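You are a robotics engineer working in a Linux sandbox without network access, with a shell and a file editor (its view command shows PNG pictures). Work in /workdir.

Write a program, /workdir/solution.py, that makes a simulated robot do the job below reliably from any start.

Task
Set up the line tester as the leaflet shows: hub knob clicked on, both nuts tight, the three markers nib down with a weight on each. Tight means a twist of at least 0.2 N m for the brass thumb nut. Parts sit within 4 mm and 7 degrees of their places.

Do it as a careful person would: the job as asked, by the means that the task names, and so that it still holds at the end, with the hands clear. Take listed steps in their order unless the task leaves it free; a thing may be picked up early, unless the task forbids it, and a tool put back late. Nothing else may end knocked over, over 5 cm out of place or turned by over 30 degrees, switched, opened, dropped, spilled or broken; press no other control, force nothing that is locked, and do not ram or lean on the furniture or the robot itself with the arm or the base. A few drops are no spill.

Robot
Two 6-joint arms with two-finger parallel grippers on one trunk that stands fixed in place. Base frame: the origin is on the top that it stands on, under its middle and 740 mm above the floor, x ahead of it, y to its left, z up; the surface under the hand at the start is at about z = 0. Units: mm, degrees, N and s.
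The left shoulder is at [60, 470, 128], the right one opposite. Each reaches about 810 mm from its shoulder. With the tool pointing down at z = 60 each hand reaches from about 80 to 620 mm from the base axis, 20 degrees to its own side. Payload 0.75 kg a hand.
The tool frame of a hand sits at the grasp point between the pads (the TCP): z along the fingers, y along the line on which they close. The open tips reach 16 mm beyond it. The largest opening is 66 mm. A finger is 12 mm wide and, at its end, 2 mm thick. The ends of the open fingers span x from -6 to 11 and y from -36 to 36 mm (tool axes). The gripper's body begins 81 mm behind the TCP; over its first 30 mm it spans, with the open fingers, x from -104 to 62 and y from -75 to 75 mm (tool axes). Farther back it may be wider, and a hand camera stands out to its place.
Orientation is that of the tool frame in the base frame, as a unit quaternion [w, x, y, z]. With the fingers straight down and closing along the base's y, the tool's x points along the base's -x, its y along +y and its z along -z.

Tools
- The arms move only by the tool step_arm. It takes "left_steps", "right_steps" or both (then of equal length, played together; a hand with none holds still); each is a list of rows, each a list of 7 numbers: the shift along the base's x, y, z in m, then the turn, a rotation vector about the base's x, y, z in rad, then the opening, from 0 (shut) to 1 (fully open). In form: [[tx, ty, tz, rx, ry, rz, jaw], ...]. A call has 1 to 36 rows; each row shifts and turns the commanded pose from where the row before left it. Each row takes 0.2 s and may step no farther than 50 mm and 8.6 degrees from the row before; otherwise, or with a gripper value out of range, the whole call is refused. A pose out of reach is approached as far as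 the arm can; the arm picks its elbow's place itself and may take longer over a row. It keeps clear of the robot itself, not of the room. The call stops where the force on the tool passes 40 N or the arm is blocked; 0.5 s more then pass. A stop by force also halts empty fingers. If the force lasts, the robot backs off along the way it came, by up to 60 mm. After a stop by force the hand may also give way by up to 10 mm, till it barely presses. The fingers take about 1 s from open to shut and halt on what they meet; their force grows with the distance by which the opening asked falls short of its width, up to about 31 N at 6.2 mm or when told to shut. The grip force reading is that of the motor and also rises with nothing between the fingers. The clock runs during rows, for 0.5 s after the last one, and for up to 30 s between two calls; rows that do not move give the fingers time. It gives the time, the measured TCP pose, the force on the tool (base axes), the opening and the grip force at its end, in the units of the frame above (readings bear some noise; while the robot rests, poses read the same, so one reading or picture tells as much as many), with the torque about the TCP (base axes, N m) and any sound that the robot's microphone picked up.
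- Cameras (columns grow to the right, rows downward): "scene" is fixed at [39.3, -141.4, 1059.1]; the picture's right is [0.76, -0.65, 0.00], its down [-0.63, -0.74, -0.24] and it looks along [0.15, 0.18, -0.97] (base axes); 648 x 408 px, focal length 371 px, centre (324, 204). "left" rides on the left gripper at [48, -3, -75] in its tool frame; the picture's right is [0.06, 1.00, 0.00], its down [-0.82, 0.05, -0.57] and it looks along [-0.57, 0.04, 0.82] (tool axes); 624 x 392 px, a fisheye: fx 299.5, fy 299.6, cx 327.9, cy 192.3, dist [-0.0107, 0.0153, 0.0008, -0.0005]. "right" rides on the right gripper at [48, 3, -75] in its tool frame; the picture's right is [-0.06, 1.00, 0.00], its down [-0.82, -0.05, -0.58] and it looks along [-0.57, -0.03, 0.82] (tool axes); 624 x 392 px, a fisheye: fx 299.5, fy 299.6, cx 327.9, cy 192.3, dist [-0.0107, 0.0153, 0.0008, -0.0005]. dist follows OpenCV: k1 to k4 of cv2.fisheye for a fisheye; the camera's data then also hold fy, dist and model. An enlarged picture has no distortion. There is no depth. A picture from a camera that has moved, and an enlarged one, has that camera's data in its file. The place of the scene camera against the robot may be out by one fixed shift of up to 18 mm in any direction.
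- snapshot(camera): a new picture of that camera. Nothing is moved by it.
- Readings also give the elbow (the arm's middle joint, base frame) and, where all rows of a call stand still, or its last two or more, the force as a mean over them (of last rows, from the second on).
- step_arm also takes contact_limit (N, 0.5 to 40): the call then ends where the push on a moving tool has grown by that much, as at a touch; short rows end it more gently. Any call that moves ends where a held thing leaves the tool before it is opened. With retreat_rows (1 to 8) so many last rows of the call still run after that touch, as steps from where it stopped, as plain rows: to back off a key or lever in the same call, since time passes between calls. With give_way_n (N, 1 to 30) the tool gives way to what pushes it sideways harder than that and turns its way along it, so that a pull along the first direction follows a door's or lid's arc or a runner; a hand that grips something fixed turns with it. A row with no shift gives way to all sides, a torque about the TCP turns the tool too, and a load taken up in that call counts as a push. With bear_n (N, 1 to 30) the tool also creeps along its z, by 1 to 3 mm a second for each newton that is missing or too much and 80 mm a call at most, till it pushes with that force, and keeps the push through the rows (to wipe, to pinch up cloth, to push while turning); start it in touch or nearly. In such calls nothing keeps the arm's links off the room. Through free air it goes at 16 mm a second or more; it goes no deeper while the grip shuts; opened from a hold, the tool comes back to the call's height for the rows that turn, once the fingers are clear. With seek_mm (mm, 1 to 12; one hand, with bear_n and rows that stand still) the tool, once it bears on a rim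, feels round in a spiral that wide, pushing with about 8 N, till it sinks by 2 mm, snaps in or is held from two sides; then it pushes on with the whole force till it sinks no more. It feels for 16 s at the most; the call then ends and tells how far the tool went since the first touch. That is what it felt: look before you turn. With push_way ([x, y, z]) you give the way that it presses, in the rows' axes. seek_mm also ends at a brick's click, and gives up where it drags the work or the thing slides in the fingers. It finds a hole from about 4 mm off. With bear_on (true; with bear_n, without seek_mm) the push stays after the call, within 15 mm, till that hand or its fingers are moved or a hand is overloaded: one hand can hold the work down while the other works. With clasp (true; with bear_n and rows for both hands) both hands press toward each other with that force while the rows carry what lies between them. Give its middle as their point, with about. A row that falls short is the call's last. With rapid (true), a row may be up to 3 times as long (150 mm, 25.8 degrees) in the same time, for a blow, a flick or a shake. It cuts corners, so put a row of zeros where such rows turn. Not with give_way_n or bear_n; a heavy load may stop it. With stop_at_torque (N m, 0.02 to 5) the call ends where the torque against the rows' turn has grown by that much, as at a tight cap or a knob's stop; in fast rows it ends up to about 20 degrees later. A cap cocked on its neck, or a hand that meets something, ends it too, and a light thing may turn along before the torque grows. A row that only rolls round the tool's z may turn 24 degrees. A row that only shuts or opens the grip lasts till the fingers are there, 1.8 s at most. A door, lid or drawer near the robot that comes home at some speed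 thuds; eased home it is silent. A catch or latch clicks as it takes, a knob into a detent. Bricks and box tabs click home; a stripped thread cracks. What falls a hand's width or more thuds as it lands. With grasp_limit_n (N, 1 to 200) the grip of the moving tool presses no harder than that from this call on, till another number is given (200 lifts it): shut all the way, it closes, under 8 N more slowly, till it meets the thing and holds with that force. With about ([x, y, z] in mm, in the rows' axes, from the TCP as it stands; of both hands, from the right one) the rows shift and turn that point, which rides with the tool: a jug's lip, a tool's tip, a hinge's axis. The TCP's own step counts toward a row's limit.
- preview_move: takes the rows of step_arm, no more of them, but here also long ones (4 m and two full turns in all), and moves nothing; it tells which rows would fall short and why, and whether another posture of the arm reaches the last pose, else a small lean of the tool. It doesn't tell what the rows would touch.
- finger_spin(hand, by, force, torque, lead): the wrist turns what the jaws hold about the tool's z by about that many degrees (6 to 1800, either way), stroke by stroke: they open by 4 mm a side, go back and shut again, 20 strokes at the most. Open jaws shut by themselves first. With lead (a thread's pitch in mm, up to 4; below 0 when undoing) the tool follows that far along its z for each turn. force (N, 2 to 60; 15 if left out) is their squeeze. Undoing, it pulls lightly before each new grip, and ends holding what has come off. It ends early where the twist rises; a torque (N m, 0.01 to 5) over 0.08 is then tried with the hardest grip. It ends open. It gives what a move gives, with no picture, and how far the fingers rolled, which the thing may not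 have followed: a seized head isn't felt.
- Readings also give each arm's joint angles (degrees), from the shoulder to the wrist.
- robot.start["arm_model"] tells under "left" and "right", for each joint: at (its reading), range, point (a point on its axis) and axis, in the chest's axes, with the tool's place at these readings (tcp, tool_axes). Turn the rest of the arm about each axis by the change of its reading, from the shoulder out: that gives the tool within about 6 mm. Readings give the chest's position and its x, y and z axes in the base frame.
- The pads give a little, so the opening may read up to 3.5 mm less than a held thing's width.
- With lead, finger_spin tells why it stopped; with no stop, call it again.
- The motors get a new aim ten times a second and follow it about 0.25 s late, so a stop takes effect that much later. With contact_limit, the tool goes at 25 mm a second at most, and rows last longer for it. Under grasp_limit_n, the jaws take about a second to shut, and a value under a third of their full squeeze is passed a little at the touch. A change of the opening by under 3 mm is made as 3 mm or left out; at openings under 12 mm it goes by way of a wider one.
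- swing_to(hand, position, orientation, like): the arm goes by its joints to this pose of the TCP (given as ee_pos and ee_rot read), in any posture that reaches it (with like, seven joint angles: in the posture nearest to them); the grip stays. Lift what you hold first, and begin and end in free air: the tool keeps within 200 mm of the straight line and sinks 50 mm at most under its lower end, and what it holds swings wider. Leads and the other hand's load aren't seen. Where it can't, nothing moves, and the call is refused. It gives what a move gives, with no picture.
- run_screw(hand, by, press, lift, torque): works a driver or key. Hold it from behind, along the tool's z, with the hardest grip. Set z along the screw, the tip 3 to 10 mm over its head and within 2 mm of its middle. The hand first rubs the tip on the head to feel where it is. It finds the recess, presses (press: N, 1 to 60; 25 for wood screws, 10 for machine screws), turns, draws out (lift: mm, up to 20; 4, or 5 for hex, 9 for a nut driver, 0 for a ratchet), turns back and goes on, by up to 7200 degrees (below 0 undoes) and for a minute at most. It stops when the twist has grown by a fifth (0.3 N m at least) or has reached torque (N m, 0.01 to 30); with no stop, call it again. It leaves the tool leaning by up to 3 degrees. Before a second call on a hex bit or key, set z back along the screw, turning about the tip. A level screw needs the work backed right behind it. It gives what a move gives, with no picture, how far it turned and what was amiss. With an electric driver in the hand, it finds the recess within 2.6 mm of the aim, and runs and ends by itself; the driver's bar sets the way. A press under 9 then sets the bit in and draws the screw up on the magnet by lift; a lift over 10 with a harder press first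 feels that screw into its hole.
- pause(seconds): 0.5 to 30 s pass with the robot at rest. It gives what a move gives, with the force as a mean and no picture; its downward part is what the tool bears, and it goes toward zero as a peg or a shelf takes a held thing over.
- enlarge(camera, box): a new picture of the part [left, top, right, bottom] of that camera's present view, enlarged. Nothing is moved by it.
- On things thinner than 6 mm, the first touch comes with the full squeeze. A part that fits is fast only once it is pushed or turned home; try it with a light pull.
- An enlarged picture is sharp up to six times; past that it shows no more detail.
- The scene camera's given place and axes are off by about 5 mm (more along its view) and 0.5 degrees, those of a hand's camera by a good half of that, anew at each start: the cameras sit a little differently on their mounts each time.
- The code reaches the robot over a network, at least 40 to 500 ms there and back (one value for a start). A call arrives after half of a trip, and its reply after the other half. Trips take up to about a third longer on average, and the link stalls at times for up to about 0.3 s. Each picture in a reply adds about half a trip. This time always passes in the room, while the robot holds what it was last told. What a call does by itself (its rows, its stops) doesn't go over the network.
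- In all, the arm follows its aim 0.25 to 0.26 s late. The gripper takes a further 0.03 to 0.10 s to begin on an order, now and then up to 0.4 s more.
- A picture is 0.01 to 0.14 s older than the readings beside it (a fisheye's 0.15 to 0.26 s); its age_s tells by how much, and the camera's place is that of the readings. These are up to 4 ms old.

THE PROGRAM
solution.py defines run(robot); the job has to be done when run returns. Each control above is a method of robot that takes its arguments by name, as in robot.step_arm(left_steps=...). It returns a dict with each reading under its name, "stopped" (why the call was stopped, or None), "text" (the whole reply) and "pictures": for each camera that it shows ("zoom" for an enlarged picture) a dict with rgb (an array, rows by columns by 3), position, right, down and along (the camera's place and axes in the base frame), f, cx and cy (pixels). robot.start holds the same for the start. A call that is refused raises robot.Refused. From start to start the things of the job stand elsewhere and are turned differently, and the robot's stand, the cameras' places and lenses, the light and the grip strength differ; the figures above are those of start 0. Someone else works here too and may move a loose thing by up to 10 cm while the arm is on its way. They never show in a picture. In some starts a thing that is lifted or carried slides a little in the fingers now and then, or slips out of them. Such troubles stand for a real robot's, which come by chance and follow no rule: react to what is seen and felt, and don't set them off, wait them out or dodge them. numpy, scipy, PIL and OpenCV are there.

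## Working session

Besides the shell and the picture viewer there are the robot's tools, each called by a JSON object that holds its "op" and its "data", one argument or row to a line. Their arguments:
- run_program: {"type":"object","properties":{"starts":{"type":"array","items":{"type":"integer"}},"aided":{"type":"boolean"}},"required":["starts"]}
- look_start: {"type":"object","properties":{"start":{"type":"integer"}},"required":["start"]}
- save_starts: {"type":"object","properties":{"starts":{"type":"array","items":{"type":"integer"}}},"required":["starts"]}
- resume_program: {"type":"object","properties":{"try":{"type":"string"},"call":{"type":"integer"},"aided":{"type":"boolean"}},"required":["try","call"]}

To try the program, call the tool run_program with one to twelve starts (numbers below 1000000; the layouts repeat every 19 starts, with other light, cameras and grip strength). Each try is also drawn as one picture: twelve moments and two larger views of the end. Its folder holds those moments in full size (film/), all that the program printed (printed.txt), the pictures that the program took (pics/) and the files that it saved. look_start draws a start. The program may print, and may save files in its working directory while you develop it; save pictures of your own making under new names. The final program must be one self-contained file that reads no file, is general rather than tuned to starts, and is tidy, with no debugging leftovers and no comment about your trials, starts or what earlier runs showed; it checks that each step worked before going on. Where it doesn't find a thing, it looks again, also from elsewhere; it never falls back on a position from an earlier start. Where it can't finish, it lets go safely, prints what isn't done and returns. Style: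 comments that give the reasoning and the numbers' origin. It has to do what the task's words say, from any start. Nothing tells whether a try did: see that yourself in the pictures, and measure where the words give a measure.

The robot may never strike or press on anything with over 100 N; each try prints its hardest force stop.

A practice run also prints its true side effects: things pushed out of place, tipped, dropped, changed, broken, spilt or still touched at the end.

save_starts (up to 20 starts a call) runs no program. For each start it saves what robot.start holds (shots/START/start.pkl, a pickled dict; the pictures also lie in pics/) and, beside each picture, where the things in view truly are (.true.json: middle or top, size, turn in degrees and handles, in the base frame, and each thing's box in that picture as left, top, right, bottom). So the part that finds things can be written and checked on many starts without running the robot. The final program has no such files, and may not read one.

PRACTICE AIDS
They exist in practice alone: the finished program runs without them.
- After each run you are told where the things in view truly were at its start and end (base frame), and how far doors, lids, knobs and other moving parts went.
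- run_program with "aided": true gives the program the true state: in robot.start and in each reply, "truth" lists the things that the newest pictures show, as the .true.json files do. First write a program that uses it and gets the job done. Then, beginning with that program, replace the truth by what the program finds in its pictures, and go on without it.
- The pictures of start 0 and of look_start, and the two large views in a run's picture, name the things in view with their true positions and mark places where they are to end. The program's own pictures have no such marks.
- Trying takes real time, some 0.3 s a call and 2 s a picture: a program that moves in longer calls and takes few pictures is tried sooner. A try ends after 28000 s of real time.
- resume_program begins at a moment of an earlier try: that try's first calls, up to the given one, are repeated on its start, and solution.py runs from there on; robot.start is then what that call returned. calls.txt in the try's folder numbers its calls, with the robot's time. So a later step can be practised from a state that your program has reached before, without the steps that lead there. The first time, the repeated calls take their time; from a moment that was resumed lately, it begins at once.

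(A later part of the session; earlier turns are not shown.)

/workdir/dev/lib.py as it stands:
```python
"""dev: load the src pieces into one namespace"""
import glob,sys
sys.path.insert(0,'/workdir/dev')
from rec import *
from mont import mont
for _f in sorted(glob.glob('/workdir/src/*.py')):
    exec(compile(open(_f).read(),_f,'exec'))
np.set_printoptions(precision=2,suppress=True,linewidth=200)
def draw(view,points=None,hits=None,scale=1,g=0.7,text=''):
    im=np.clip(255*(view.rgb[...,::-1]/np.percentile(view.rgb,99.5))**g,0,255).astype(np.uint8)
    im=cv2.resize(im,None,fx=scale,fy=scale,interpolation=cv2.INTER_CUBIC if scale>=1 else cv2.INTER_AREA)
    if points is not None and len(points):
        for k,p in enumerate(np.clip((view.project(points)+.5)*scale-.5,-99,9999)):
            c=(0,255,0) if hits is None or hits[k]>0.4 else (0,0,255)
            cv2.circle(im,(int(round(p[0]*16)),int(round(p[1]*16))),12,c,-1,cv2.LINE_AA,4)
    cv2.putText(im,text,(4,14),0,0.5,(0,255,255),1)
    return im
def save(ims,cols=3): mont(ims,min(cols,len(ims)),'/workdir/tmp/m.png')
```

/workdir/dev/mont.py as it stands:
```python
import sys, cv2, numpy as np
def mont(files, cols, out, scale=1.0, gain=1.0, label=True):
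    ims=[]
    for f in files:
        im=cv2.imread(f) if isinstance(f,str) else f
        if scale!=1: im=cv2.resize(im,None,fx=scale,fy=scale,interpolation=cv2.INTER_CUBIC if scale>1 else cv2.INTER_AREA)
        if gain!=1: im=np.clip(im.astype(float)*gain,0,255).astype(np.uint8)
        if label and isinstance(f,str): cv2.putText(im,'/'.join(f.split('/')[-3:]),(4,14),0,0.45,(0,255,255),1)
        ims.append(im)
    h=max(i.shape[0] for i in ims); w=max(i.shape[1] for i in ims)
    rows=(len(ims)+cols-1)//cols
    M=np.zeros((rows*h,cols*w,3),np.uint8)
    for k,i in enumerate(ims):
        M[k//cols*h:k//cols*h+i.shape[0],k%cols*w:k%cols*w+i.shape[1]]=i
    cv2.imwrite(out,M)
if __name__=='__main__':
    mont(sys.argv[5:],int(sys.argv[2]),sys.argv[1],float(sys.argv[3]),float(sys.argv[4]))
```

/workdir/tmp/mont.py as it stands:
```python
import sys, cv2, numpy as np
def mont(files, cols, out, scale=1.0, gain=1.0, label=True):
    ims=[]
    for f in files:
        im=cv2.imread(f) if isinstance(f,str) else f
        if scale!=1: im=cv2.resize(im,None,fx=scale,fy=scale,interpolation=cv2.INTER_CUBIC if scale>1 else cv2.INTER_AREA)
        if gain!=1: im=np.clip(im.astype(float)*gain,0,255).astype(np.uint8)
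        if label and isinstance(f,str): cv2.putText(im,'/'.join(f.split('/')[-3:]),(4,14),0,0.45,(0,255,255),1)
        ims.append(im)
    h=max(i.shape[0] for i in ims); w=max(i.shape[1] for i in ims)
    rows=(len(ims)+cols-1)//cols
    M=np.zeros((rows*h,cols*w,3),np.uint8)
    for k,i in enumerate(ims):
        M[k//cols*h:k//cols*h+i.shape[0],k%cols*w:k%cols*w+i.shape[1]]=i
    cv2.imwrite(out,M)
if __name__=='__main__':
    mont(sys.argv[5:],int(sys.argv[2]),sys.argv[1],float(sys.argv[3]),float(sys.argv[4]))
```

```bash
cd /workdir && cat src/70_job.py; cat dev/instr.py dev/ed.py dev/offline.py
```

```text
# ---------------------------------------------------------------------------
# Handling: taking a part, and putting it on. Each is measured in the hand's own camera just before
# the last few cm, so that the arm's errors cancel.
# ---------------------------------------------------------------------------

STROKE = 165 * DEG  # the last joint stops at 175 degrees either way


class Fitter:
    def __init__(self, bench):
        self.bench, self.planner = bench, Planner(bench)

    def go_to(self, hand, tool, like=Hand.REST):
        self.bench.rest(self.bench.other(hand))
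        self.bench.travel(hand, hand.joints_for(tool, like))

    def best_hand(self, part, hold):
        """The hand that has the easier way to hold a part so where it is, and its tool's pose."""
        (_, tool), hand = min(((self.planner.station(hand, part, part.T, hold, 35, 2), hand) for hand in self.bench.hands),
                              key=lambda entry: entry[0][0])
        if tool is None:
            raise Trouble(f'no way to the {part.name}')
        return hand, tool

    def settle(self, hand, tool, within, point=PAD):
        """Brings the tool down to a pose until a point of it is within so many mm, sideways."""
        for tries in range(6):
            hand.approach(tool)
            miss = apply(hand.T, point) - apply(tool, point)
            if length(miss[:2]) < within * (1 + tries / 8) and abs(miss[2]) < 2:
                break

    def measure(self, hand, part, mm=3):
        """Fits a resting part in a fresh close-up. Where it is, 70 % or more of its edges show."""
        believed = part.T
        view = hand.look(part.centre, 55 + part.size)
        fit = refit(part, view, self.bench.things(part), leeway(part, mm))
        if fit.share < 0.4:
            part.T = believed
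        return fit.share >= 0.4

    def check_grip(self, hand):
        """The pads give, so the opening reads up to 3.5 mm less than the part's width."""
        if not max(hand.part.width - 8, 0.5) < hand.width < hand.part.width + 3:
            raise Trouble(f'the {hand.part.name} is not squarely in the fingers')

    def measure_hold(self, hand):
        """Fits the part between the fingers: it can slide along the pads and swivel between them."""
        self.check_grip(hand)
        part = hand.part
        view = hand.look(apply(hand.T @ hand.hold, part.middle), 45 + part.size)
        x, y, z = hand.T[:3, :3].T
        pad = apply(hand.T, PAD)
        moves = freedom([3 * x, 0.5 * y, 3 * z], np.array([0.5 * x, 5 * y, 0.5 * z]) * DEG)
        moves[:, :3] += np.cross(moves[:, 3:], part.centre - pad)
        if refit(part, view, self.bench.things(part), moves).share > 0.4:
            hand.hold = inv(hand.T) @ part.T
        part.T = hand.T @ hand.hold

    def over(self, part, tool):
        """How far the tool must rise for the fingertips to be level with the part's top."""
        return apply(part.T, part.corners)[:, 2].max() - apply(tool, PAD)[2] + 9

    def grip(self, hand, part, tool):
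        grip, over = inv(part.T) @ tool, self.over(part, tool)
        hand.jaw = min(OPEN, part.width + SPARE)
        self.go_to(hand, shift(z=over + 20) @ tool)
        if not self.measure(hand, part):
            raise Trouble(f'the {part.name} is not where it was')
        tool = part.T @ grip
        self.settle(hand, shift(z=over + 3) @ tool, 1.2)
        hand.glide(tool)
        miss = hand.T[:3, 3] - tool[:3, 3]
        if length(miss) > 6:
            raise Trouble(f'something is in the way beside the {part.name}')
        if length(miss) > 1.3:
            hand.glide(pose(-miss) @ tool)
        hand.set_jaw(0)
        hand.part, hand.hold, hand.source, hand.taken_at = part, inv(hand.T) @ part.T, part.T, tool
        # The pads centre the part, and square its axis (the bridge's length) to themselves.
        middle, axis = apply(hand.hold, part.middle), hand.hold[:3, 1 if part.kind is BRIDGE else 2]
        hand.hold = twist(np.r_[-middle * Y, rotvec(align(axis, axis * [1, 0, 1]))], middle) @ hand.hold
        try:
            self.check_grip(hand)
        except Trouble:
            hand.part = None
            raise

    def pick(self, hand, part, tool):
        self.grip(hand, part, tool)
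        hand.glide(shift(z=self.bench.rise(part)) @ hand.taken_at, still=3)
        self.measure_hold(hand)

    def lower(self, hand, tool, depth, point):
        """Lowers the last depth mm to a pose. Where the part stands on a rim, it is led round in small circles.

        The arm is soft, 0.45 N a mm, so a command 3 to 20 mm too deep is a light push.
        """
        for level in [level for level in (depth - 8, depth - 26) if level > 5] + [-3]:
            hand.glide(shift(z=level) @ tool, 6)
            for radius in (1, 1.9, 2.8, None):
                if (apply(hand.T, point) - apply(tool, point))[2] < max(level, -0.5) + 4:
                    break
                if radius is None:
                    return False
                turns = np.arange(1, 12) * np.pi / 4
                hand.follow([hand.joints_for(shift(radius * np.cos(a), radius * np.sin(a), level) @ tool)
                             for a in turns] + [hand.joints_for(shift(z=level) @ tool)])
        return True

    def hover(self, hand, tool, mouth, rise):
        """A pose above tool, drawn aside so that the camera sees the mouth past the part, 11 degrees off the tool's axis."""
        above = shift(z=rise) @ tool
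        x, _, z = apply(inv(above), mouth) - hand.mount[:3, 3]
        aside = pose(np.clip(x + 0.19 * z, -26, 0) * unit(tool[:3, 0] * [1, 1, 0])) @ above
        q = hand.calibration.joints_for(aside)
        return aside if hand.part.size < 40 and hand.kinematics.room(q) > 2 and self.bench.clearance(hand, q) > 10 else above

    def put(self, hand, place, depth=0, host=None):
        """Lowers the held part to a place, of which the last depth mm are on or in the host."""
        part, mouth = hand.part, apply(place, depth * Z)
        for attempt in range(3):
            tool = self.planner.station(hand, part, place, hand.hold, depth + 15, 2)[1]
            if tool is None:
                raise Trouble(f'the {part.name} sits too far askew in the fingers')
            aim = tool @ hand.hold
            self.go_to(hand, self.hover(hand, tool, mouth, depth + 20))
            if depth:
                self.bench.locate(hand)
            self.measure_hold(hand)
            if host:
                before = host.T
                self.measure(hand, host, 1.5)
                aim, host.T = pose(apply(host.T @ inv(before), mouth) - mouth) @ aim, before
            tool, foot = aim @ inv(hand.hold), hand.hold[:3, 3]
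            hand.approach(shift(z=depth + 10) @ tool)
            if depth:
                self.settle(hand, shift(z=depth + 4) @ tool, 0.6, foot)
            if self.lower(hand, tool, depth, foot):
                return
            hand.glide(shift(z=depth + 20) @ tool)
        raise Trouble(f'the {part.name} does not go down onto its place')

    def let_go(self, hand):
        """Opens, rises clear, and looks where the part has come to rest."""
        part, hand.part = hand.part, None
        part.T = hand.T @ hand.hold
        hand.set_jaw(part.width + SPARE)
        hand.glide(shift(z=self.over(part, hand.T) + 20) @ hand.aim, still=3)
        if not self.measure(hand, part):
            raise Trouble(f'the {part.name} is not where it was put')

    def press_home(self, knob):
        """Presses on the knob's top with the shut fingers; gripped by its sides, it slides in them first."""
        hold = pose(TIP, ry(np.pi)) @ shift(z=-knob.height)
        for force in (27, 30, 30):
            if any(hand.snaps for hand in self.bench.hands):
                return
            hand, tool = self.best_hand(knob, hold)
            self.go_to(hand, shift(z=25) @ tool)
            hand.set_jaw(0)
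            self.settle(hand, shift(z=5) @ tool, 2, TIP)
            hand.glide(shift(z=-2) @ tool, 3)
            hand.play([np.zeros(6)] * 25, bear_n=force, push_way=[0, 0, -1])
            hand.lose_track()
            hand.get_in_step()
            hand.glide(shift(z=25) @ tool)
            hand.set_jaw(knob.width + SPARE)
            if not self.measure(hand, knob):
                raise Trouble('the hub knob is not on the hub')
        if not any(hand.snaps for hand in self.bench.hands):
            print('hub knob: no click was heard, but it has borne 30 N, and a push fit takes 25 N at the most')

    def grip_anew(self, hand, place):
        """Lets go of a nut, turns the wrist back, and takes the nut again 11 mm over its foot."""
        hand.set_jaw(NUT.width + SPARE)
        hand.get_in_step()
        hand.roll(-STROKE - hand.wanted[5])
        hand.hold = pose(PAD * Z, ry(np.pi)) @ shift(z=-11)
        tool = pose(place[:3, 3], align(hand.aim[:3, 2], -Z) @ hand.aim[:3, :3]) @ pose(-hand.hold[:3, 3])
        miss = (hand.T - tool)[:3, 3]
        if length(miss[:2]) > 2 or abs(miss[2]) > 2.5:
            hand.approach(tool)
        hand.slacken()
        hand.set_jaw(0)
        self.check_grip(hand)

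    def tighten(self, hand, seat, height):
        """Runs a nut down that height in strokes of the wrist, and adds a little turn at a time till it is tight."""
        for _ in range(16):
            before = hand.q[5]
            runs = hand.roll(STROKE - before, 15, stop_at_torque=0.2)
            height -= (hand.q[5] - before) / (2 * np.pi) * PITCH
            self.grip_anew(hand, seat @ shift(z=max(height, 0)))
            # The wrist winds up by 0.13 N m a degree. Twice the twist asked for covers its friction, about 0.05.
            for _ in range(0 if runs else 25):
                hand.roll((1.5 if hand.twist > 0.12 else 3) * DEG)
                if hand.twist > 0.4:
                    if height > THREAD / 2:
                        raise Trouble('the nut binds before it is down')
                    return
        raise Trouble('the nut does not get tight')

    def pick_card(self, hand, card, hold, tool):
        """Pinches the rim from above at a slant, and lets the card tip into line with the pads as it rises."""
        back = backward(tool)
        hand.jaw = CARD_TAKE
        self.go_to(hand, pose(26 * back + 25 * Z) @ tool, hand.LEVEL)
        self.bench.locate(hand)
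        grip = inv(card.T) @ tool
        if not self.measure(hand, card):
            raise Trouble('the card is not where it was')
        tool = card.T @ grip
        self.settle(hand, pose(22 * back) @ tool, 2)
        hand.glide(tool, 5)
        hand.set_jaw(0)
        hand.part, hand.hold, hand.source, hand.taken_at = card, hold, card.T, tool
        pad, pivot = apply(tool, PAD), card.centre - STAND_RADIUS * back
        tip = rotvec(align(card.T[:3, 2], (tool @ hold)[:3, 2]))
        arc = [pose(pivot - pad + rot(share * tip) @ (pad - pivot)) @ tool for share in eased(10)]
        hand.follow([hand.joints_for(T) for T in arc], 0)
        hand.glide(shift(z=25) @ arc[-1])
        self.check_grip(hand)

    def watch_card(self, hand, watcher):
        """The holding hand's camera sees the card edge on, so the other hand looks for it."""
        self.check_grip(hand)
        card = hand.part
        card.T = hand.T @ hand.hold
        view = watcher.look(card.centre, 115)
        view.screens.append(hand.body())
        if refit(card, view, self.bench.things(card), any_way(4, 1.5)).share < 0.4:
            raise Trouble('the card does not show where the fingers should have it')
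        hand.hold = inv(hand.T) @ card.T

    def thread_card(self, hand, watcher, aim):
        """Lowers the tilted card till its far rim lies on the turntable, and draws its hole against the hub."""
        for _ in range(5):
            self.watch_card(hand, watcher)
            self.settle(hand, shift(z=10) @ aim @ inv(hand.hold), 0.6, hand.hold[:3, 3])
            self.watch_card(hand, watcher)
            tool = aim @ inv(hand.hold)
            hand.glide(shift(z=-1) @ tool, 4, 2)
            self.watch_card(hand, watcher)
            miss = (hand.part.T - aim)[:3, 3]
            if length(miss[:2]) < 1.5 and miss[2] < 2.5:  # the hole's play and the hub's bevel make 2 mm
                return hand.glide(pose(1.2 * backward(tool) - 2 * Z) @ tool, 1, 2)
        raise Trouble('the card does not go over the hub')

    def card_has_sunk(self, watcher, card, back):
        """Whether the near rim has followed the lower finger down, or the card hangs on the hub's top."""
        held, fits = card.T, []
        for tip in (0, 4, 7.5, 11):
            card.T = twist(np.r_[0, 0, 0, tip * DEG * np.cross(Z, back)], (held[:3, 3] - 78 * back) * [1, 1, 0] + 37 * Z) @ held
            view = fits[0][2] if fits else watcher.look(card.centre, 115)
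            view.screens = [watcher.body(), self.bench.other(watcher).body()]
            fits.append((refit(card, view, self.bench.things(card), any_way(2, 1.5)).share, card.T, view))
        card.T = max(fits, key=lambda fit: fit[0])[1]
        return card.T[2, 3] < min(held[2, 3] - 4, 53)

    def put_card(self, hand, seat):
        """Threads the card over the hub, lets the near rim down by opening, and draws the finger out from under it."""
        bench, card, watcher = self.bench, hand.part, self.bench.other(hand)
        tool = self.planner.card_place(hand, seat, hand.hold, [card], 2)[1]
        if tool is None:
            raise Trouble('no room for the hand beside the turntable')
        aim = tool @ hand.hold
        self.go_to(hand, shift(z=25) @ tool, hand.LEVEL)
        card.T = hand.T @ hand.hold
        post = bench.vantage(watcher, aim[:3, 3], 260, (85, 78, 71, 64, 57, 50))
        if post is None:
            raise Trouble('no place from which to watch the card')
        watcher.jaw = OPEN
        bench.travel(watcher, post)
        bench.locate(watcher)
        for _ in range(4):
            self.thread_card(hand, watcher, aim)
            for opening in (14, CARD_LEAVE):
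                hand.set_jaw(opening)
            if self.card_has_sunk(watcher, card, backward(tool)):
                break
            hand.set_jaw(0)
        else:
            raise Trouble('the card hangs on the hub')
        hand.part, card.T = None, seat
        hand.glide(pose(26 * backward(tool)) @ hand.aim, 4, 3)
        if not self.measure(watcher, card):
            raise Trouble('the card does not lie on the turntable')

    def set_aside(self, hand):
        """Sets the held part down where that is easiest: where it came from, or on a free spot."""
        part = hand.part
        places = [hand.source] + self.planner.free_places(part, part.kind not in FLAT)
        place = min(places, key=lambda T: self.planner.station(hand, part, T, hand.hold, 35)[0] + 3 * (T is not hand.source))
        rise = self.bench.rise(part.at(place))
        self.put(hand, place, rise - 20 if rise > 40 else 0)
        self.let_go(hand)

    def take_back(self, hand):
        """Undoes the pick without measuring; the arm is soft enough for a part that has slid."""
        like = hand.LEVEL if hand.part.kind is CARD else hand.REST
        self.go_to(hand, shift(z=self.bench.rise(hand.part.at(hand.source)) + 25) @ hand.taken_at, like)
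        hand.glide(hand.taken_at, 5)

    def free(self, hand):
        """Empties a hand without dropping anything, and takes it out of the way."""
        if hand.part and hand.part.kind is NUT and self.bench.landmarks[1].distance((hand.T @ hand.hold)[None, :3, 3])[0] < 0:
            hand.part = None  # on its post, where it can be let go
        for way in (self.set_aside, self.take_back):
            if hand.part and (way == self.take_back if hand.part.kind is CARD else hand.width > 2):
                with contextlib.suppress(Trouble):
                    way(hand)
        hand.part = None
        if not hand.jaw:
            hand.set_jaw(hand.width + SPARE)
        for step in [26 * backward(hand.T)] * int(abs(hand.T[2, 1]) > 0.5) + [40 * Z] * int(hand.T[2, 3] < 220):
            with contextlib.suppress(Trouble):
                hand.glide(pose(step) @ hand.aim)
        self.bench.rest(hand)
"""dev only: logging wrappers + checkpoints"""
import sys; sys.path.insert(0,'/workdir/dev')
from lib import *
import lib, mytrace as tr, os, re
log,wrap=tr.log,tr.wrap
S=np.array([1,1,1,1/DEG,1/DEG,1/DEG]); G={}
def f(v): return '['+' '.join('%.1f'%x for x in v)+']'
def tilt(T): return angle(T[:3,2],Z)/DEG
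def vs_truth(part):
    B=G['bench']; off=np.array([359,-30 if B.frame[1,3]<20 else 70,0]); c=apply(inv(B.frame),part.centre)+off
    m=[(length(c-t['centre']),i,t) for i,t in enumerate(G.get('truth') or []) if part.name.split()[-1] in t['name']]
    s='%s rig%s t%.1f'%(part.name,f(c-off),tilt(part.T))
    if m and min(m)[0]<150: t=min(m)[2]; s+=' (err%s true t%d)'%(f(c-t['centre']),t['tilt'])
    return s
def brief(ps): return '; '.join('%s %s t%d e%d'%(p.name.split()[-1][:4],str(np.round(apply(inv(G['bench'].frame),p.centre)).astype(int).tolist()).replace(' ',''),tilt(p.T)+.5,p.evidence) for p in ps)
def extra(text): return ' | '.join(l for l in text.split('\n') if l and not re.match(r'(time|left_|right_|chest|\w+ joints allow)',l))[:400]
def install(robot):
    rb=tr.Tr.rb=Rec(robot); put=rb._put
    def _put(name,k,r,dt):
        if isinstance(r,dict):
            if r.get('pictures'): G['truth']=r.get('truth')
            if name in('step_arm','finger_spin','swing_to') and extra(r['text']): log('   TEXT',name,extra(r['text']))
        elif isinstance(r,str): log('   ',name,r[:200])
        put(name,k,r,dt)
    rb._put=_put
    if G.get('done'): return rb
    G['done']=1
    wrap(Bench,'__init__',lambda r,b,s,*a: G.update(bench=s))
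    def reg(r,b,s,v,d): log('   reg',r and '%.2f/%d'%(r.share,r.count),f(apply(v.T@inv(b),d[0])-d[0]),f(difference(v.T,b)[3:]/DEG))
    wrap(Bench,'register',reg,lambda s,v,d:v.T)
    wrap(Bench,'route',lambda r,b,s,h,g: r[1]>0 and log('   route',h.side,len(r[0]),'short',round(r[1],1)))
    wrap(Hand,'follow',lambda r,b,s,*a,**k: tr.Tr.rb.note('ctl',(s.side,s.wanted,s.heading,s.trim,s.q)))
    wrap(Hand,'approach',lambda r,b,s,*a,**k: log('     appr',f(r*S)))
    wrap(Hand,'glide',lambda r,b,s,T,*a,**k: log('     glide',f(difference(s.T,T)*S),'F',f(r[s.side+'_wrist_force'])))
    wrap(Hand,'set_jaw',lambda r,b,s,o: log('     jaw',o,s.width,r[s.side+'_grip_force']))
    wrap(Hand,'find_own_fingers',lambda r,b,s: log('   fingers',r,f(difference(inv(s.given_mount)@s.mount,np.eye(4))*S)))
    def vi(r,b,s,p): s.call=tr.Tr.rb.n
    wrap(View,'__init__',vi)
    wrap(Bench,'find_tester',lambda r,b,s,v: log('tester',round(r,2),f(s.frame[:3,3])))
    def fp(r,b,s,views,kinds,seldom=False,near=None):
        if views is not G.get('views'): G['views']=views; tr.Tr.rb.note('survey',(s.frame,[(v.call,v.T,[(b.size,b.T) for b in v.screens]) for v in views],near,[(p.name,p.T,p.mounted) for p in s.parts[:b]]))
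        if r: log('  found',len(r),brief(r[:4]) if near is not None or len(kinds)<3 else '')
    wrap(Bench,'identify',lambda r,b,s,v: log('PARTS',brief([p for p in s.parts if not p.mounted]),'| missing',[k.name for k in FLAT+SMALL if s.missing(k)]))
    wrap(Bench,'inspect',None,lambda s,p: log(' inspect',brief([p])))
    wrap(Bench,'find_parts',fp,lambda s,*a,**k:len(s.parts))
    fit0=lib.refit
    def fitp(part,view,*a,**k):
        r=fit0(part,view,*a,**k); G['fit']=(r,[view],part.T); return r
    lib.refit=fitp
    wrap(Fitter,'watch_card',lambda r,b,s,h,*a,**k: log('  watch',keep('w',h.part),'w',h.width,'moved',f(h.hold[:3,3]-b[:3,3]),f(difference(h.hold,b)[3:]/DEG),vs_truth(h.part)),lambda s,h,*a,**k:h.hold)
    wrap(Fitter,'lower',lambda r,b,s,h,t,d,p: log('  lower',r,f(apply(h.T,p)-apply(t,p)),'calls',tr.Tr.rb.n-b),lambda *a:tr.Tr.rb.n)
    wrap(Job,'mount',lambda r,b,s,st: (log('MOUNTED',st.kind.name),checkpoint(s,str(s.steps.index(st)+1))),lambda s,st: log('STEP',s.steps.index(st)+1,st.kind.name))
    def keep(tag,part):
        r,views,T=G['fit']; v=views[-1]; p,t=visible_edges(v,[part.at(T)],G['bench'].things(part),5,.7); tr.Tr.rb.note('fit',(v.call,v.T,p,t,tag)); return '%.2f/%d'%(r.share,r.count)
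    wrap(Fitter,'measure',lambda r,b,s,h,p,*a,**k: log('  measure',keep('m',p),'moved',f(p.centre-b),vs_truth(p)),lambda s,h,p,*a,**k:p.centre)
    wrap(Fitter,'measure_hold',lambda r,b,s,h,*a,**k: log('  hold',keep('h',h.part),'w',h.width,'moved',f(apply(h.hold@inv(b),PAD)-PAD),f(difference(h.hold,b)[3:]/DEG),vs_truth(h.part)),lambda s,h,*a,**k:h.hold)
    def leg(r,b,s,p,seat,*a,**k):
        log(' leg',p.name,'cost %.1f'%r[0],*([r[1].side,'alpha %d'%(angle(r[2][:3,2],-Z)/DEG+.5),'tool tilt %d'%(180.5-tilt(r[3])),'seat' if r[4] is seat else 'via %s t%d'%(f(apply(inv(s.bench.frame),r[4][:3,3])),tilt(r[4]))] if len(r)>1 else []))
    wrap(Planner,'first_leg',leg)
    wrap(Fitter,'put',lambda r,b,s,h,*a,**k: log('  put','tool tilt %d'%(180.5-tilt(h.T)),'q',np.round(h.q/DEG).astype(int)))
    wrap(Fitter,'card_has_sunk',lambda r,b,s,w,c,k: log('  sunk',r,vs_truth(c)))
    wrap(Bench,'confirm',lambda r,b,s,p,*a: log('  confirm',r,int(p.evidence),vs_truth(p)))
    wrap(Job,'recover',None,lambda s,st: log('RECOVER'))
    wrap(Hand,'roll',lambda r,b,s,t,*a,**k: log('     roll %.0f'%(t/DEG),r,'twist %.2f'%s.twist,'foot',f((inv(G['bench'].frame)@s.T@s.hold)[:3,3])))
    wrap(Trouble,'__init__',lambda r,b,s,*a: log('TROUBLE',*a))
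    return rb
NAMES={k.name:k for k in FLAT+SMALL}
class P(pickle.Pickler):
    def persistent_id(s,o):
        if isinstance(o,Rec): return 'robot'
        if isinstance(o,Kind) and o.kind is o: return o.name
class U(pickle.Unpickler):
    def persistent_load(s,k): return tr.Tr.rb if k=='robot' else NAMES[k]
def checkpoint(job,tag):
    with open('ck_%s.pkl'%tag,'wb') as fh: P(fh).dump(job)
    log('CHECKPOINT',tag)
def restore(path):
    job=U(open(path,'rb')).load(); G['bench']=job.bench
    for p in job.bench.parts:
        for k,v in p.kind.__dict__.items():
            if k not in('T','mounted','evidence'): setattr(p,k,v)
    return job
"""dev: tiny patch helper"""
import glob
def sub(tag,*pairs):
    p=glob.glob('/workdir/src/%s*'%tag)[0] if '/' not in tag else '/workdir/'+tag; s=open(p).read()
    for a,b in zip(pairs[::2],pairs[1::2]):
        assert s.count(a)==1,(s.count(a),a); s=s.replace(a,b)
    open(p,'w').write(s)
def func(tag,name,new):
    """replace a def (or class) by name"""
    import ast
    p=glob.glob('/workdir/src/%s*'%tag)[0]; s=open(p).read(); body=ast.parse(s).body
    for part in name.split('.'):
        n=[x for x in body if getattr(x,'name',None)==part]; assert len(n)==1,name; n=n[0]; body=n.body
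    L=s.split('\n'); a=min([n.lineno]+[d.lineno for d in n.decorator_list])
    L[a-1:n.end_lineno+(0 if new else 1 if '.' in name else 2)]=new.strip('\n').split('\n') if new else []
    open(p,'w').write('\n'.join(L))
"""setup(dir,k): bench + views of the k-th logged search"""
import sys; sys.path.insert(0,'/workdir/dev')
from lib import *
import time,types,instr
def setup(d,k=0,L=None):
    L=L or load(d,False); calls=[e for e in L if e[0]!='note']
    st=dict(calls[0][2]); st['pictures']={c:dec(p) for c,p in st['pictures'].items()}
    B=Bench(types.SimpleNamespace(start=st)); instr.G['bench']=B
    frame,vs,near,parts=[e[2] for e in L if e[0]=='note' and e[1]=='survey'][k]
    B.frame=frame; B.landmarks=[BOARD.at(frame),PLATE.at(frame)]; B.holders=[b.at(frame) for b in HOLDERS+KEEP_OFF]
    for n,T,m in parts: B.parts.append(instr.NAMES[n].at(T)); B.parts[-1].mounted=m
    views=[]; truth={}
    for call,T,scr in vs:
        v=View(dec(calls[call][2]['pictures']['zoom'])); v.T=T; v.call=call; v.screens=[(LINK if abs(sz-LINK.size)<1e-6 else gripper(66)).at(t) for sz,t in scr]; views.append(v)
        for t in calls[call][2].get('truth') or []: truth[(t['name'],tuple(t['centre']))]=t
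    B.near=near
    return B,views,truth
def crop(v,part,others=(),scale=2,r=90):
    p,t=visible_edges(v,[part],others,5,.7); h=Fit([(v,p,t)],any_way(.001,.0001),v.eye,.8).hits if len(p) else None
    im=draw(v,p,h,scale); c=(v.project(part.centre)*scale).astype(int); r=int(r*scale); im=np.pad(im,((r,r),(r,r),(0,0)))
    return im[c[1]:c[1]+2*r,c[0]:c[0]+2*r]
```

```bash
cd /workdir && ls runs | tail -12; cat dev/t.sh; cat dev/rec.py dev/lib.py; ls runs/015_start0; cat runs/015_start0/printed.txt | head -20; grep -n "STEP\|TROUBLE\|CHECKP" runs/015_start0/trace.txt
```

```text
014_start0
014_start1
014_start13
014_start2
014_start3
014_start4
015_start0
015_start13
015_start2
015_start3
015_start6
015_start9
#!/bin/bash
# t.sh RUN from to [extra grep -v patterns]: trace lines between calls
f=$(ls -d /workdir/runs/$1)/trace.txt
awk -v a=$2 -v b=$3 '$1>=a && $1<=b {$2=""; print}' $f | grep -v -E "${4:-reg|appr|CHECKP|MOUNTED}" | cut -c1-${W:-230}
"""dev only: records every call and reply into log.pkl (stream of pickles)"""
import pickle, time, cv2, numpy as np
class Rec:
    def __init__(s, robot):
        s._r=robot; s.Refused=robot.Refused; s.start=robot.start; s._f=open('log.pkl','wb'); s.n=0
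        s._put('start',{},robot.start,0)
    def _put(s,name,k,r,dt):
        if isinstance(r,dict):
            r=dict(r); r['pictures']={c:{**p,'rgb':cv2.imencode('.png',np.ascontiguousarray(p['rgb']),[cv2.IMWRITE_PNG_COMPRESSION,1])[1]} for c,p in r.get('pictures',{}).items()}
        pickle.dump((name,k,r,dt),s._f); s._f.flush()
    def note(s,tag,obj):
        pickle.dump(('note',tag,obj,0),s._f); s._f.flush()
    def __getattr__(s,name):
        fn=getattr(s._r,name)
        def f(**k):
            t=time.time()
            try: r=fn(**k)
            except s.Refused as e:
                s.n+=1; s._put(name,k,'REFUSED '+str(e),0); raise
            s.n+=1; s._put(name,k,r,time.time()-t); return r
        return f
def load(d,decode=True):
    out=[]
    with open(d+'/log.pkl','rb') as f:
        while True:
            try: e=pickle.load(f)
            except (EOFError,pickle.UnpicklingError): break
            if decode and e[0]!='note' and isinstance(e[2],dict):
                for p in e[2]['pictures'].values(): p['rgb']=cv2.imdecode(p['rgb'],1)
            out.append(e)
    return out
def dec(p):
    return p if p['rgb'].ndim==3 else {**p,'rgb':cv2.imdecode(p['rgb'],1)}
def last(k=1):
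    import glob
    return sorted(glob.glob('/workdir/runs/*'))[-k]
def rundir(n):
    import glob
    return glob.glob('/workdir/runs/%03d_*'%int(n))[0]
"""dev: load the src pieces into one namespace"""
import glob,sys
sys.path.insert(0,'/workdir/dev')
from rec import *
from mont import mont
for _f in sorted(glob.glob('/workdir/src/*.py')):
    exec(compile(open(_f).read(),_f,'exec'))
np.set_printoptions(precision=2,suppress=True,linewidth=200)
def draw(view,points=None,hits=None,scale=1,g=0.7,text=''):
    im=np.clip(255*(view.rgb[...,::-1]/np.percentile(view.rgb,99.5))**g,0,255).astype(np.uint8)
    im=cv2.resize(im,None,fx=scale,fy=scale,interpolation=cv2.INTER_CUBIC if scale>=1 else cv2.INTER_AREA)
    if points is not None and len(points):
        for k,p in enumerate(np.clip((view.project(points)+.5)*scale-.5,-99,9999)):
            c=(0,255,0) if hits is None or hits[k]>0.4 else (0,0,255)
            cv2.circle(im,(int(round(p[0]*16)),int(round(p[1]*16))),12,c,-1,cv2.LINE_AA,4)
    cv2.putText(im,text,(4,14),0,0.5,(0,255,255),1)
    return im
def save(ims,cols=3): mont(ims,min(cols,len(ims)),'/workdir/tmp/m.png')
calls.txt
ck_0.pkl
ck_1.pkl
ck_2.pkl
ck_3.pkl
ck_4.pkl
ck_5.pkl
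ck_6.pkl
ck_7.pkl
film
film.png
log.pkl
pics
printed.txt
solution.py
trace.txt
nut: the nut does not sit in its place
nut: the right arm stopped: stopped in row 6 (right hand): the force on the tool passed its limit at 40 N (the readings are from after the stop); the commanded pose is now the measured one
nut: the nut does not go down onto its place
30: 109  265  CHECKPOINT 0
31: 109  265  STEP 1 bearing ring
53: 130  335  CHECKPOINT 1
54: 130  335  STEP 2 turntable
77: 154  418  CHECKPOINT 2
78: 154  418  STEP 3 card
100: 183  518  CHECKPOINT 3
101: 183  518  STEP 4 hub knob
134: 220  635  CHECKPOINT 4
135: 220  635  STEP 5 sleeve
159: 241  691  CHECKPOINT 5
160: 241  691  STEP 6 sleeve
186: 267  773  CHECKPOINT 6
187: 267  773  STEP 7 bridge
207: 285  824  CHECKPOINT 7
208: 285  824  STEP 8 nut
279: 362 1250  TROUBLE the nut does not sit in its place
308: 476 1483  STEP 8 nut
320: 489 1564  TROUBLE the right arm stopped: stopped in row 6 (right hand): the force on the tool passed its limit at 40 N (the readings are from after the stop); the commanded pose is now the measured one
326: 493 1597  TROUBLE the right arm stopped: stopped in row 4 (right hand): the held thing left the tool; the commanded pose is now the measured one
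385: 592 1778  STEP 8 nut
487: 654 2180  TROUBLE the nut does not go down onto its place
```

```bash
cd /workdir && grep -n "STEP\|TROUBLE\|CHECKP\|PARTS\|leg" runs/015_start3/trace.txt | cut -c1-400; echo; grep -n "STEP\|TROUBLE\|CHECKP\|PARTS\|leg" runs/015_start9/trace.txt | cut -c1-600; tail -5 runs/015_start9/trace.txt; du -sh runs/015*
```

```text
31: 117  276  PARTS brid [-150,0,25] t0 e164; card [50,-270,41] t0 e127; turn [42,270,23] t1 e85; bush [-135,-283,23] t0 e82; bush [-145,-232,23] t0 e76; knob [-76,-349,20] t0 e63; mark [-91,215,81] t1 e62; nut [-122,169,17] t1 e60; mark [-91,276,81] t0 e56; slee [-80,-175,38] t0 e53; nut [-20,-350,17] t0 e53; mark [-91,336,81] t0 e48; weig [-143,248,19] t0 e27; bush [211,-193,14] t180 e27; weig [
32: 117  276  CHECKPOINT 0
33: 117  276  STEP 1 bearing ring
34: 117  277   leg bearing ring cost 7.8 right alpha 30 tool tilt 7 seat
69: 164  492  TROUBLE the bearing ring does not go down onto its place
103: 279  734  PARTS brid [-150,0,26] t0 e201; card [50,-270,41] t0 e104; turn [43,270,23] t1 e83; bush [-135,-283,23] t0 e78; mark [-91,276,81] t1 e64; mark [-91,216,82] t1 e62; bush [211,-192,14] t180 e59; nut [-122,170,17] t0 e59; knob [-76,-349,20] t0 e58; bush [-145,-232,23] t0 e57; mark [-91,336,81] t1 e54; slee [-80,-175,38] t0 e50; nut [-20,-350,17] t0 e44; weig [-143,248,19] t0 e24; weig 
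104: 279  734  STEP 1 bearing ring
105: 279  735   leg bearing ring cost 8.2 right alpha 30 tool tilt 0 seat
126: 301  794  CHECKPOINT 1
127: 301  794  STEP 2 turntable
128: 301  795   leg turntable cost 6.6 left alpha 10 tool tilt 10 seat
151: 325  853  CHECKPOINT 2
152: 325  853  STEP 3 card
174: 354  939  CHECKPOINT 3
175: 354  939  STEP 4 hub knob
176: 354  940   leg hub knob cost 6.1 right alpha 0 tool tilt 0 seat
178: 360  960  TROUBLE the hub knob is not where it was
204: 465 1197  PARTS brid [-150,0,26] t0 e227; bush [-135,-283,23] t0 e78; nut [-122,170,17] t0 e63; bush [-145,-233,23] t0 e63; mark [-91,216,82] t1 e60; bush [211,-192,14] t180 e50; knob [-144,-348,20] t0 e50; slee [-80,-175,38] t0 e44; mark [-90,275,82] t1 e40; nut [-20,-350,17] t0 e39; weig [-143,248,19] t0 e27; weig [-85,376,19] t0 e19; slee [-128,-414,10] t91 e16; weig [-152,403,12] t90 e48;
205: 465 1197  STEP 4 hub knob
206: 465 1199   leg hub knob cost 6.0 right alpha 0 tool tilt 0 seat
234: 498 1349  CHECKPOINT 4
235: 498 1349  STEP 5 sleeve
236: 498 1350   leg sleeve cost 5.4 right alpha 10 tool tilt 10 seat
257: 517 1406  CHECKPOINT 5
258: 517 1406  STEP 6 sleeve
259: 517 1408   leg sleeve cost 9.5 right alpha 60 tool tilt 29 seat
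264: 523 1421  TROUBLE the right arm stopped: out of reach
290: 630 1624  PARTS brid [-150,0,26] t0 e205; bush [-135,-283,23] t0 e87; bush [-145,-232,23] t0 e81; mark [-90,216,82] t1 e71; mark [-90,275,82] t1 e62; bush [211,-192,14] t180 e58; nut [-20,-350,17] t0 e47; nut [-122,170,17] t0 e43; weig [-143,248,19] t0 e33; weig [-85,376,19] t0 e25; slee [-128,-414,10] t91 e18; weig [-152,403,12] t91 e46; mark [-88,334,82] t3 e54 | missing []
291: 630 1624  STEP 6 sleeve
292: 630 1626   leg sleeve cost 9.5 right alpha 60 tool tilt 29 seat
296: 635 1635  TROUBLE the right arm stopped: out of reach
332: 779 1978  PARTS brid [-150,0,26] t0 e232; bush [-135,-283,23] t0 e93; mark [-90,215,82] t1 e78; bush [-145,-232,23] t0 e74; mark [-90,275,81] t1 e70; nut [-121,170,17] t0 e57; bush [211,-192,14] t180 e52; nut [-20,-350,17] t0 e44; weig [-143,248,19] t0 e32; weig [-85,376,19] t0 e26; weig [-153,403,12] t91 e45; mark [-88,334,82] t3 e55 | missing ['sleeve']
333: 779 1978  STEP 6 sleeve
334: 779 1978  TROUBLE no sleeve is to be seen

29: 105  220  PARTS brid [-150,-1,26] t0 e214; card [50,-270,40] t0 e94; turn [42,270,24] t0 e92; bush [117,-188,23] t0 e85; bush [-145,-232,23] t0 e80; mark [-91,334,82] t1 e70; mark [-91,275,82] t1 e65; mark [-91,215,82] t1 e56; ring [-21,-193,13] t0 e56; bush [-169,-377,23] t0 e49; nut [-118,-288,17] t0 e45; nut [-85,411,8] t180 e40; slee [-74,-167,38] t0 e38; weig [-128,266,19] t0 e36; weig [-128,321,19] t0 e34; weig [-144,374,19] t0 e33; knob [53,-411,14] t90 e92; slee [177,-131,11] t92 e22 | missing []
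30: 105  220  CHECKPOINT 0
31: 105  220  STEP 1 bearing ring
32: 105  222   leg bearing ring cost 11.5 right alpha 20 tool tilt 20 seat
55: 126  275  CHECKPOINT 1
56: 126  275  STEP 2 turntable
57: 126  276   leg turntable cost 5.6 left alpha 0 tool tilt 0 seat
76: 146  330  CHECKPOINT 2
77: 146  330  STEP 3 card
102: 177  424  CHECKPOINT 3
103: 177  424  STEP 4 hub knob
104: 177  430   leg hub knob cost 14.8 right alpha 90 tool tilt 0 via [100.1 -400.0 13.6] t90
121: 197  471   leg hub knob cost 8.7 right alpha 50 tool tilt 40 seat
151: 232  591  CHECKPOINT 4
152: 232  591  STEP 5 sleeve
153: 232  594   leg sleeve cost 5.6 right alpha 10 tool tilt 10 seat
174: 253  644  CHECKPOINT 5
175: 253  644  STEP 6 sleeve
176: 253  655   leg sleeve cost 16.9 right alpha 60 tool tilt 32 via [-48.0 -204.0 9.0] t0
193: 272  701   leg sleeve cost 6.4 left alpha 30 tool tilt 30 seat
217: 297  782  CHECKPOINT 6
218: 297  782  STEP 7 bridge
219: 297  783   leg bridge cost 5.5 left alpha 0 tool tilt 0 seat
238: 315  828  CHECKPOINT 7
239: 315  828  STEP 8 nut
240: 315  830   leg nut cost 7.2 right alpha 0 tool tilt 0 seat
307: 390 1179  CHECKPOINT 8
308: 390 1179  STEP 9 nut
309: 390 1198   leg nut cost 28.4 left alpha 140 tool tilt 40 via [-156.0 8.0 21.6] t90
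326: 409 1281   leg nut cost 18.2 left alpha 50 tool tilt 41 via [-156.0 0.0 9.0] t0
343: 427 1368   leg nut cost inf
344: 427 1368  TROUBLE no way to take the nut
 484 1443     reg 0.74/261 [0.1 0.4 0.0] [-0.1 0.0 0.1]
 489 1449     reg 0.86/136 [-1.2 -0.2 0.3] [0.1 -0.1 0.1]
 494 1456     reg 0.72/191 [-0.1 -0.6 -0.0] [0.2 0.0 0.1]
 499 1461     reg 0.68/76 [-0.8 -2.1 -1.1] [-0.2 -0.0 0.2]
 504 1466     reg 0.71/124 [-3.1 2.2 -23.0] [0.6 -0.5 0.1]
246M	runs/015_start0
225M	runs/015_start13
406M	runs/015_start2
418M	runs/015_start3
233M	runs/015_start6
196M	runs/015_start9
```

```bash
cd /workdir && W=170 dev/t.sh 015_start3 117 166 "CHECKP|MOUNTED|PARTS" | tail -38; echo; W=200 dev/t.sh 015_start3 517 525 "CHECKP|MOUNTED|PARTS"
```

```text
117  STEP 1 bearing ring
117  leg bearing ring cost 7.8 right alpha 30 tool tilt 7 seat
121  measure 0.90/143 moved [-1.2 0.1 0.7] bearing ring rig[149.7 -114.0 10.6] t23.5 (err[0.7 -1.0 0.6] true t22)
122  appr [0.1 -0.3 0.5 -0.2 -0.0 -0.1]
123  glide [1.2 0.2 1.4 -0.1 -0.2 -0.2] F [2.0 0.9 3.4]
124  glide [0.8 -0.7 -1.9 0.0 -0.0 -0.1] F [7.0 5.3 -1.2]
125  jaw 0 30.7 28.2
126  glide [-1.4 -1.6 -6.3 -0.4 0.4 0.1] F [1.0 1.0 -5.7]
127  hold 0.88/136 w 30.7 moved [-0.1 -0.1 0.8] [-0.2 3.4 -0.1] bearing ring rig[149.0 -115.4 42.6] t20.6 (err[-0.0 -1.4 0.6] true t22)
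130  reg 0.87/161 [-0.8 0.9 -0.1] [-0.1 0.2 0.1]
131  hold 0.94/135 w 30.7 moved [-0.5 -0.1 0.6] [0.2 -2.4 0.1] bearing ring rig[10.0 -20.0 64.8] t2.2 (err[-0.0 0.0 -1.2] true t2)
132  appr [-0.1 0.6 0.1 0.4 -0.2 -0.1]
133  appr [-0.3 0.6 0.4 -0.1 -0.2 0.0]
134  appr [0.7 0.7 1.2 0.0 0.0 -0.0]
135  appr [-1.1 -0.2 -1.6 0.0 0.1 -0.1]
136  appr [0.5 0.5 0.5 0.2 0.0 0.1]
137  glide [0.6 0.4 3.7 0.4 0.2 -0.1] F [-0.3 -0.9 9.1]
138  glide [-1.5 2.3 9.2 0.8 0.1 0.2] F [-2.9 -4.9 13.8]
141  lower False [-1.6 2.9 5.7] calls 5
142  glide [-0.8 -2.3 -6.8 -0.6 0.7 -0.1] F [0.1 0.2 -6.3]
144  reg 0.87/158 [-0.1 0.2 -0.1] [-0.1 0.0 0.1]
145  hold 0.24/127 w 30.0 moved [0.0 -0.0 -0.0] [0.0 0.0 0.0] bearing ring rig[12.1 -23.3 60.5] t0.4 (err[-0.9 -0.3 -7.5] true t48)
146  appr [0.1 0.2 0.2 0.2 -0.2 -0.1]
147  appr [-0.1 0.3 -0.8 0.1 0.2 -0.2]
148  glide [-1.4 1.6 1.1 0.3 0.1 0.0] F [-2.2 -1.5 3.3]
149  glide [-1.8 3.0 8.6 0.4 -0.1 0.3] F [-1.7 -2.6 12.0]
152  lower False [-1.8 3.3 5.4] calls 5
153  glide [-0.8 -2.6 -6.6 -0.9 0.4 -0.0] F [-0.4 0.7 -6.4]
155  reg 0.86/157 [-0.2 0.1 0.3] [-0.1 -0.0 0.0]
156  hold 0.23/127 w 30.0 moved [0.0 -0.0 -0.0] [0.0 0.0 0.0] bearing ring rig[11.5 -23.9 61.0] t0.7 (err[-0.5 0.1 -8.0] true t49)
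157  appr [-0.3 1.0 -0.1 0.3 -0.3 0.1]
158  appr [0.1 -0.2 -0.1 0.1 0.1 0.0]
159  glide [-0.5 1.0 2.1 0.5 0.1 -0.1] F [0.2 1.6 3.9]
160  glide [-1.7 2.8 8.5 0.7 0.1 0.2] F [-2.2 -2.8 12.9]
163  lower False [-1.7 3.1 5.5] calls 5
164  glide [-0.9 -2.6 -6.2 -0.7 0.5 -0.3] F [0.4 0.0 -5.7]
164  TROUBLE the bearing ring does not go down onto its place
164  RECOVER

517  measure 0.77/79 moved [0.6 0.8 0.2] sleeve rig[0.9 -113.0 49.0] t0.4 (err[-0.1 0.0 -1.0] true t0)
517  STEP 6 sleeve
517  leg sleeve cost 9.5 right alpha 60 tool tilt 29 seat
520  measure 0.56/85 moved [-0.2 2.4 0.0] sleeve rig[-128.5 -411.3 10.1] t89.8 (err[0.5 0.7 0.1] true t90)
521  appr [-0.2 1.3 -0.0 0.3 0.5 0.1]
522  appr [-0.4 0.5 0.5 0.3 -0.1 -0.1]
523  TEXT step_arm right hand out of reach, approached as far as the arm can: row 3 (row 3: the arm would meet the robot's body; short by 7.0 mm and 0.0 degrees)
523  TROUBLE the right arm stopped: out of reach
523  RECOVER
524  glide [-2.1 -0.5 -2.6 -0.3 0.1 -0.2] F [-1.0 0.6 -5.5]
```

```bash
cd /workdir && W=170 dev/t.sh 015_start9 360 430 "CHECKP|MOUNTED|PARTS|appr"; tail -3 runs/015_start9/printed.txt; tail -3 runs/015_start9/calls.txt | cut -c1-200
```

```text
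360  roll 330 True twist 0.04 foot [0.5 -114.5 92.4]
361  jaw 36 35.8 0.1
362  roll -330 True twist 0.02 foot [-0.5 -114.3 92.7]
364  jaw 0 24.8 33.1
365  roll 330 True twist 0.11 foot [-0.0 -115.5 91.5]
366  jaw 36 35.6 0.0
367  roll -330 True twist -0.02 foot [-0.5 -115.3 91.3]
369  jaw 0 24.8 33.1
370  TEXT step_arm stopped in row 3 (right hand): the torque grew by the amount asked; the commanded pose is now the measured one
370  roll 330 False twist -0.19 foot [-1.3 -115.5 91.3]
371  jaw 36 35.8 0.1
373  roll -26 True twist 0.02 foot [-1.0 -115.8 91.2]
375  jaw 0 24.9 33.6
376  roll 3 True twist 0.25 foot [-1.2 -116.2 89.9]
377  roll 2 True twist 0.23 foot [-1.1 -116.1 89.9]
378  roll 2 True twist 0.24 foot [-1.1 -116.0 89.9]
379  roll 2 True twist 0.21 foot [-0.9 -115.8 89.8]
380  roll 2 True twist 0.11 foot [-1.1 -116.0 89.9]
381  roll 3 True twist 0.12 foot [-1.2 -116.0 90.1]
382  roll 2 True twist 0.13 foot [-1.2 -115.9 90.0]
383  roll 2 True twist 0.18 foot [-1.4 -116.0 90.1]
384  roll 2 True twist 0.26 foot [-1.4 -115.9 90.1]
385  roll 2 True twist 0.28 foot [-1.4 -115.9 90.1]
386  roll 2 True twist 0.36 foot [-1.4 -115.9 90.1]
387  roll 2 True twist 0.44 foot [-1.6 -115.9 90.1]
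388  jaw 36 36.4 0.0
389  glide [-0.5 -0.0 -5.2 -0.5 0.2 -0.2] F [-1.6 -1.8 -4.6]
390  measure 0.89/116 moved [1.1 1.1 -0.8] nut rig[-0.4 -114.7 97.3] t0.8
390  STEP 9 nut
390  leg nut cost 28.4 left alpha 140 tool tilt 40 via [-156.0 8.0 21.6] t90
394  measure 0.76/180 moved [-0.6 -0.4 -1.1] nut rig[-85.7 410.8 7.0] t179.5
397  glide [0.9 0.1 1.1 -0.6 -0.1 -0.2] F [4.4 4.0 12.5]
398  glide [1.8 0.1 2.2 -0.7 -0.3 -0.1] F [2.4 2.0 12.6]
399  jaw 0 24.8 32.6
400  glide [-1.6 -0.7 -1.6 0.1 0.2 0.2] F [-0.5 -0.4 -6.0]
401  hold 0.88/178 w 24.8 moved [0.4 0.0 -0.9] [-0.3 0.9 -0.2] nut rig[-87.1 410.2 40.4] t178.7
404  hold 0.85/178 w 24.8 moved [0.3 0.0 0.0] [-0.1 -0.2 -0.1] nut rig[-153.4 -9.4 39.9] t90.2
406  glide [1.5 -0.1 3.6 -0.5 -0.1 -0.1] F [0.0 0.7 8.7]
406  lower True [1.5 -0.2 0.6] calls 1
406  put tool tilt 51 q [ -58 12 135 -117 29 141]
407  jaw 36 35.6 0.1
408  glide [-0.1 2.3 -3.3 0.2 -0.0 -0.3] F [1.0 1.0 -6.1]
409  measure 0.59/180 moved [-4.9 -1.7 -1.4] nut rig[-159.4 -1.9 20.8] t90.8
409  leg nut cost 18.2 left alpha 50 tool tilt 41 via [-156.0 0.0 9.0] t0
412  measure 0.62/127 moved [-0.1 3.9 -8.7] nut rig[-159.5 2.0 12.1] t90.5
415  glide [0.3 -0.7 5.7 -0.2 0.2 -0.1] F [3.2 -12.1 12.6]
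416  glide [0.7 -1.4 11.4 -0.7 0.0 -0.3] F [4.4 -12.5 19.5]
417  jaw 0 24.2 32.9
418  glide [-1.1 2.3 -5.5 0.8 -0.0 -0.4] F [0.6 0.5 -5.8]
419  hold 0.64/117 w 24.2 moved [1.9 0.1 -3.1] [-0.2 -0.4 0.2] nut rig[-160.2 4.9 39.8] t91.4
422  hold 0.84/113 w 24.2 moved [0.1 -0.4 -0.2] [0.3 -0.0 -0.3] nut rig[-145.7 -1.6 37.4] t0.2
424  glide [1.5 0.7 2.3 0.0 -0.1 -0.0] F [-1.2 -1.8 5.3]
424  lower True [1.6 0.7 -0.7] calls 1
424  put tool tilt 50 q [ -91 22 118 70 54 -129]
425  jaw 36 36.2 0.0
426  glide [0.1 1.3 -3.8 0.3 0.1 -0.6] F [0.2 0.4 -7.0]
427  measure 0.73/137 moved [-1.4 0.8 -2.5] nut rig[-155.9 1.5 13.8] t0.7
427  leg nut cost inf
427  TROUBLE no way to take the nut
427  RECOVER
428  glide [0.5 1.7 -4.8 0.2 0.1 -0.4] F [0.6 0.2 -6.0]
nut: no way to take the nut
506 1108.3 s enlarge
507 1108.4 s enlarge
508 1108.6 s enlarge
```

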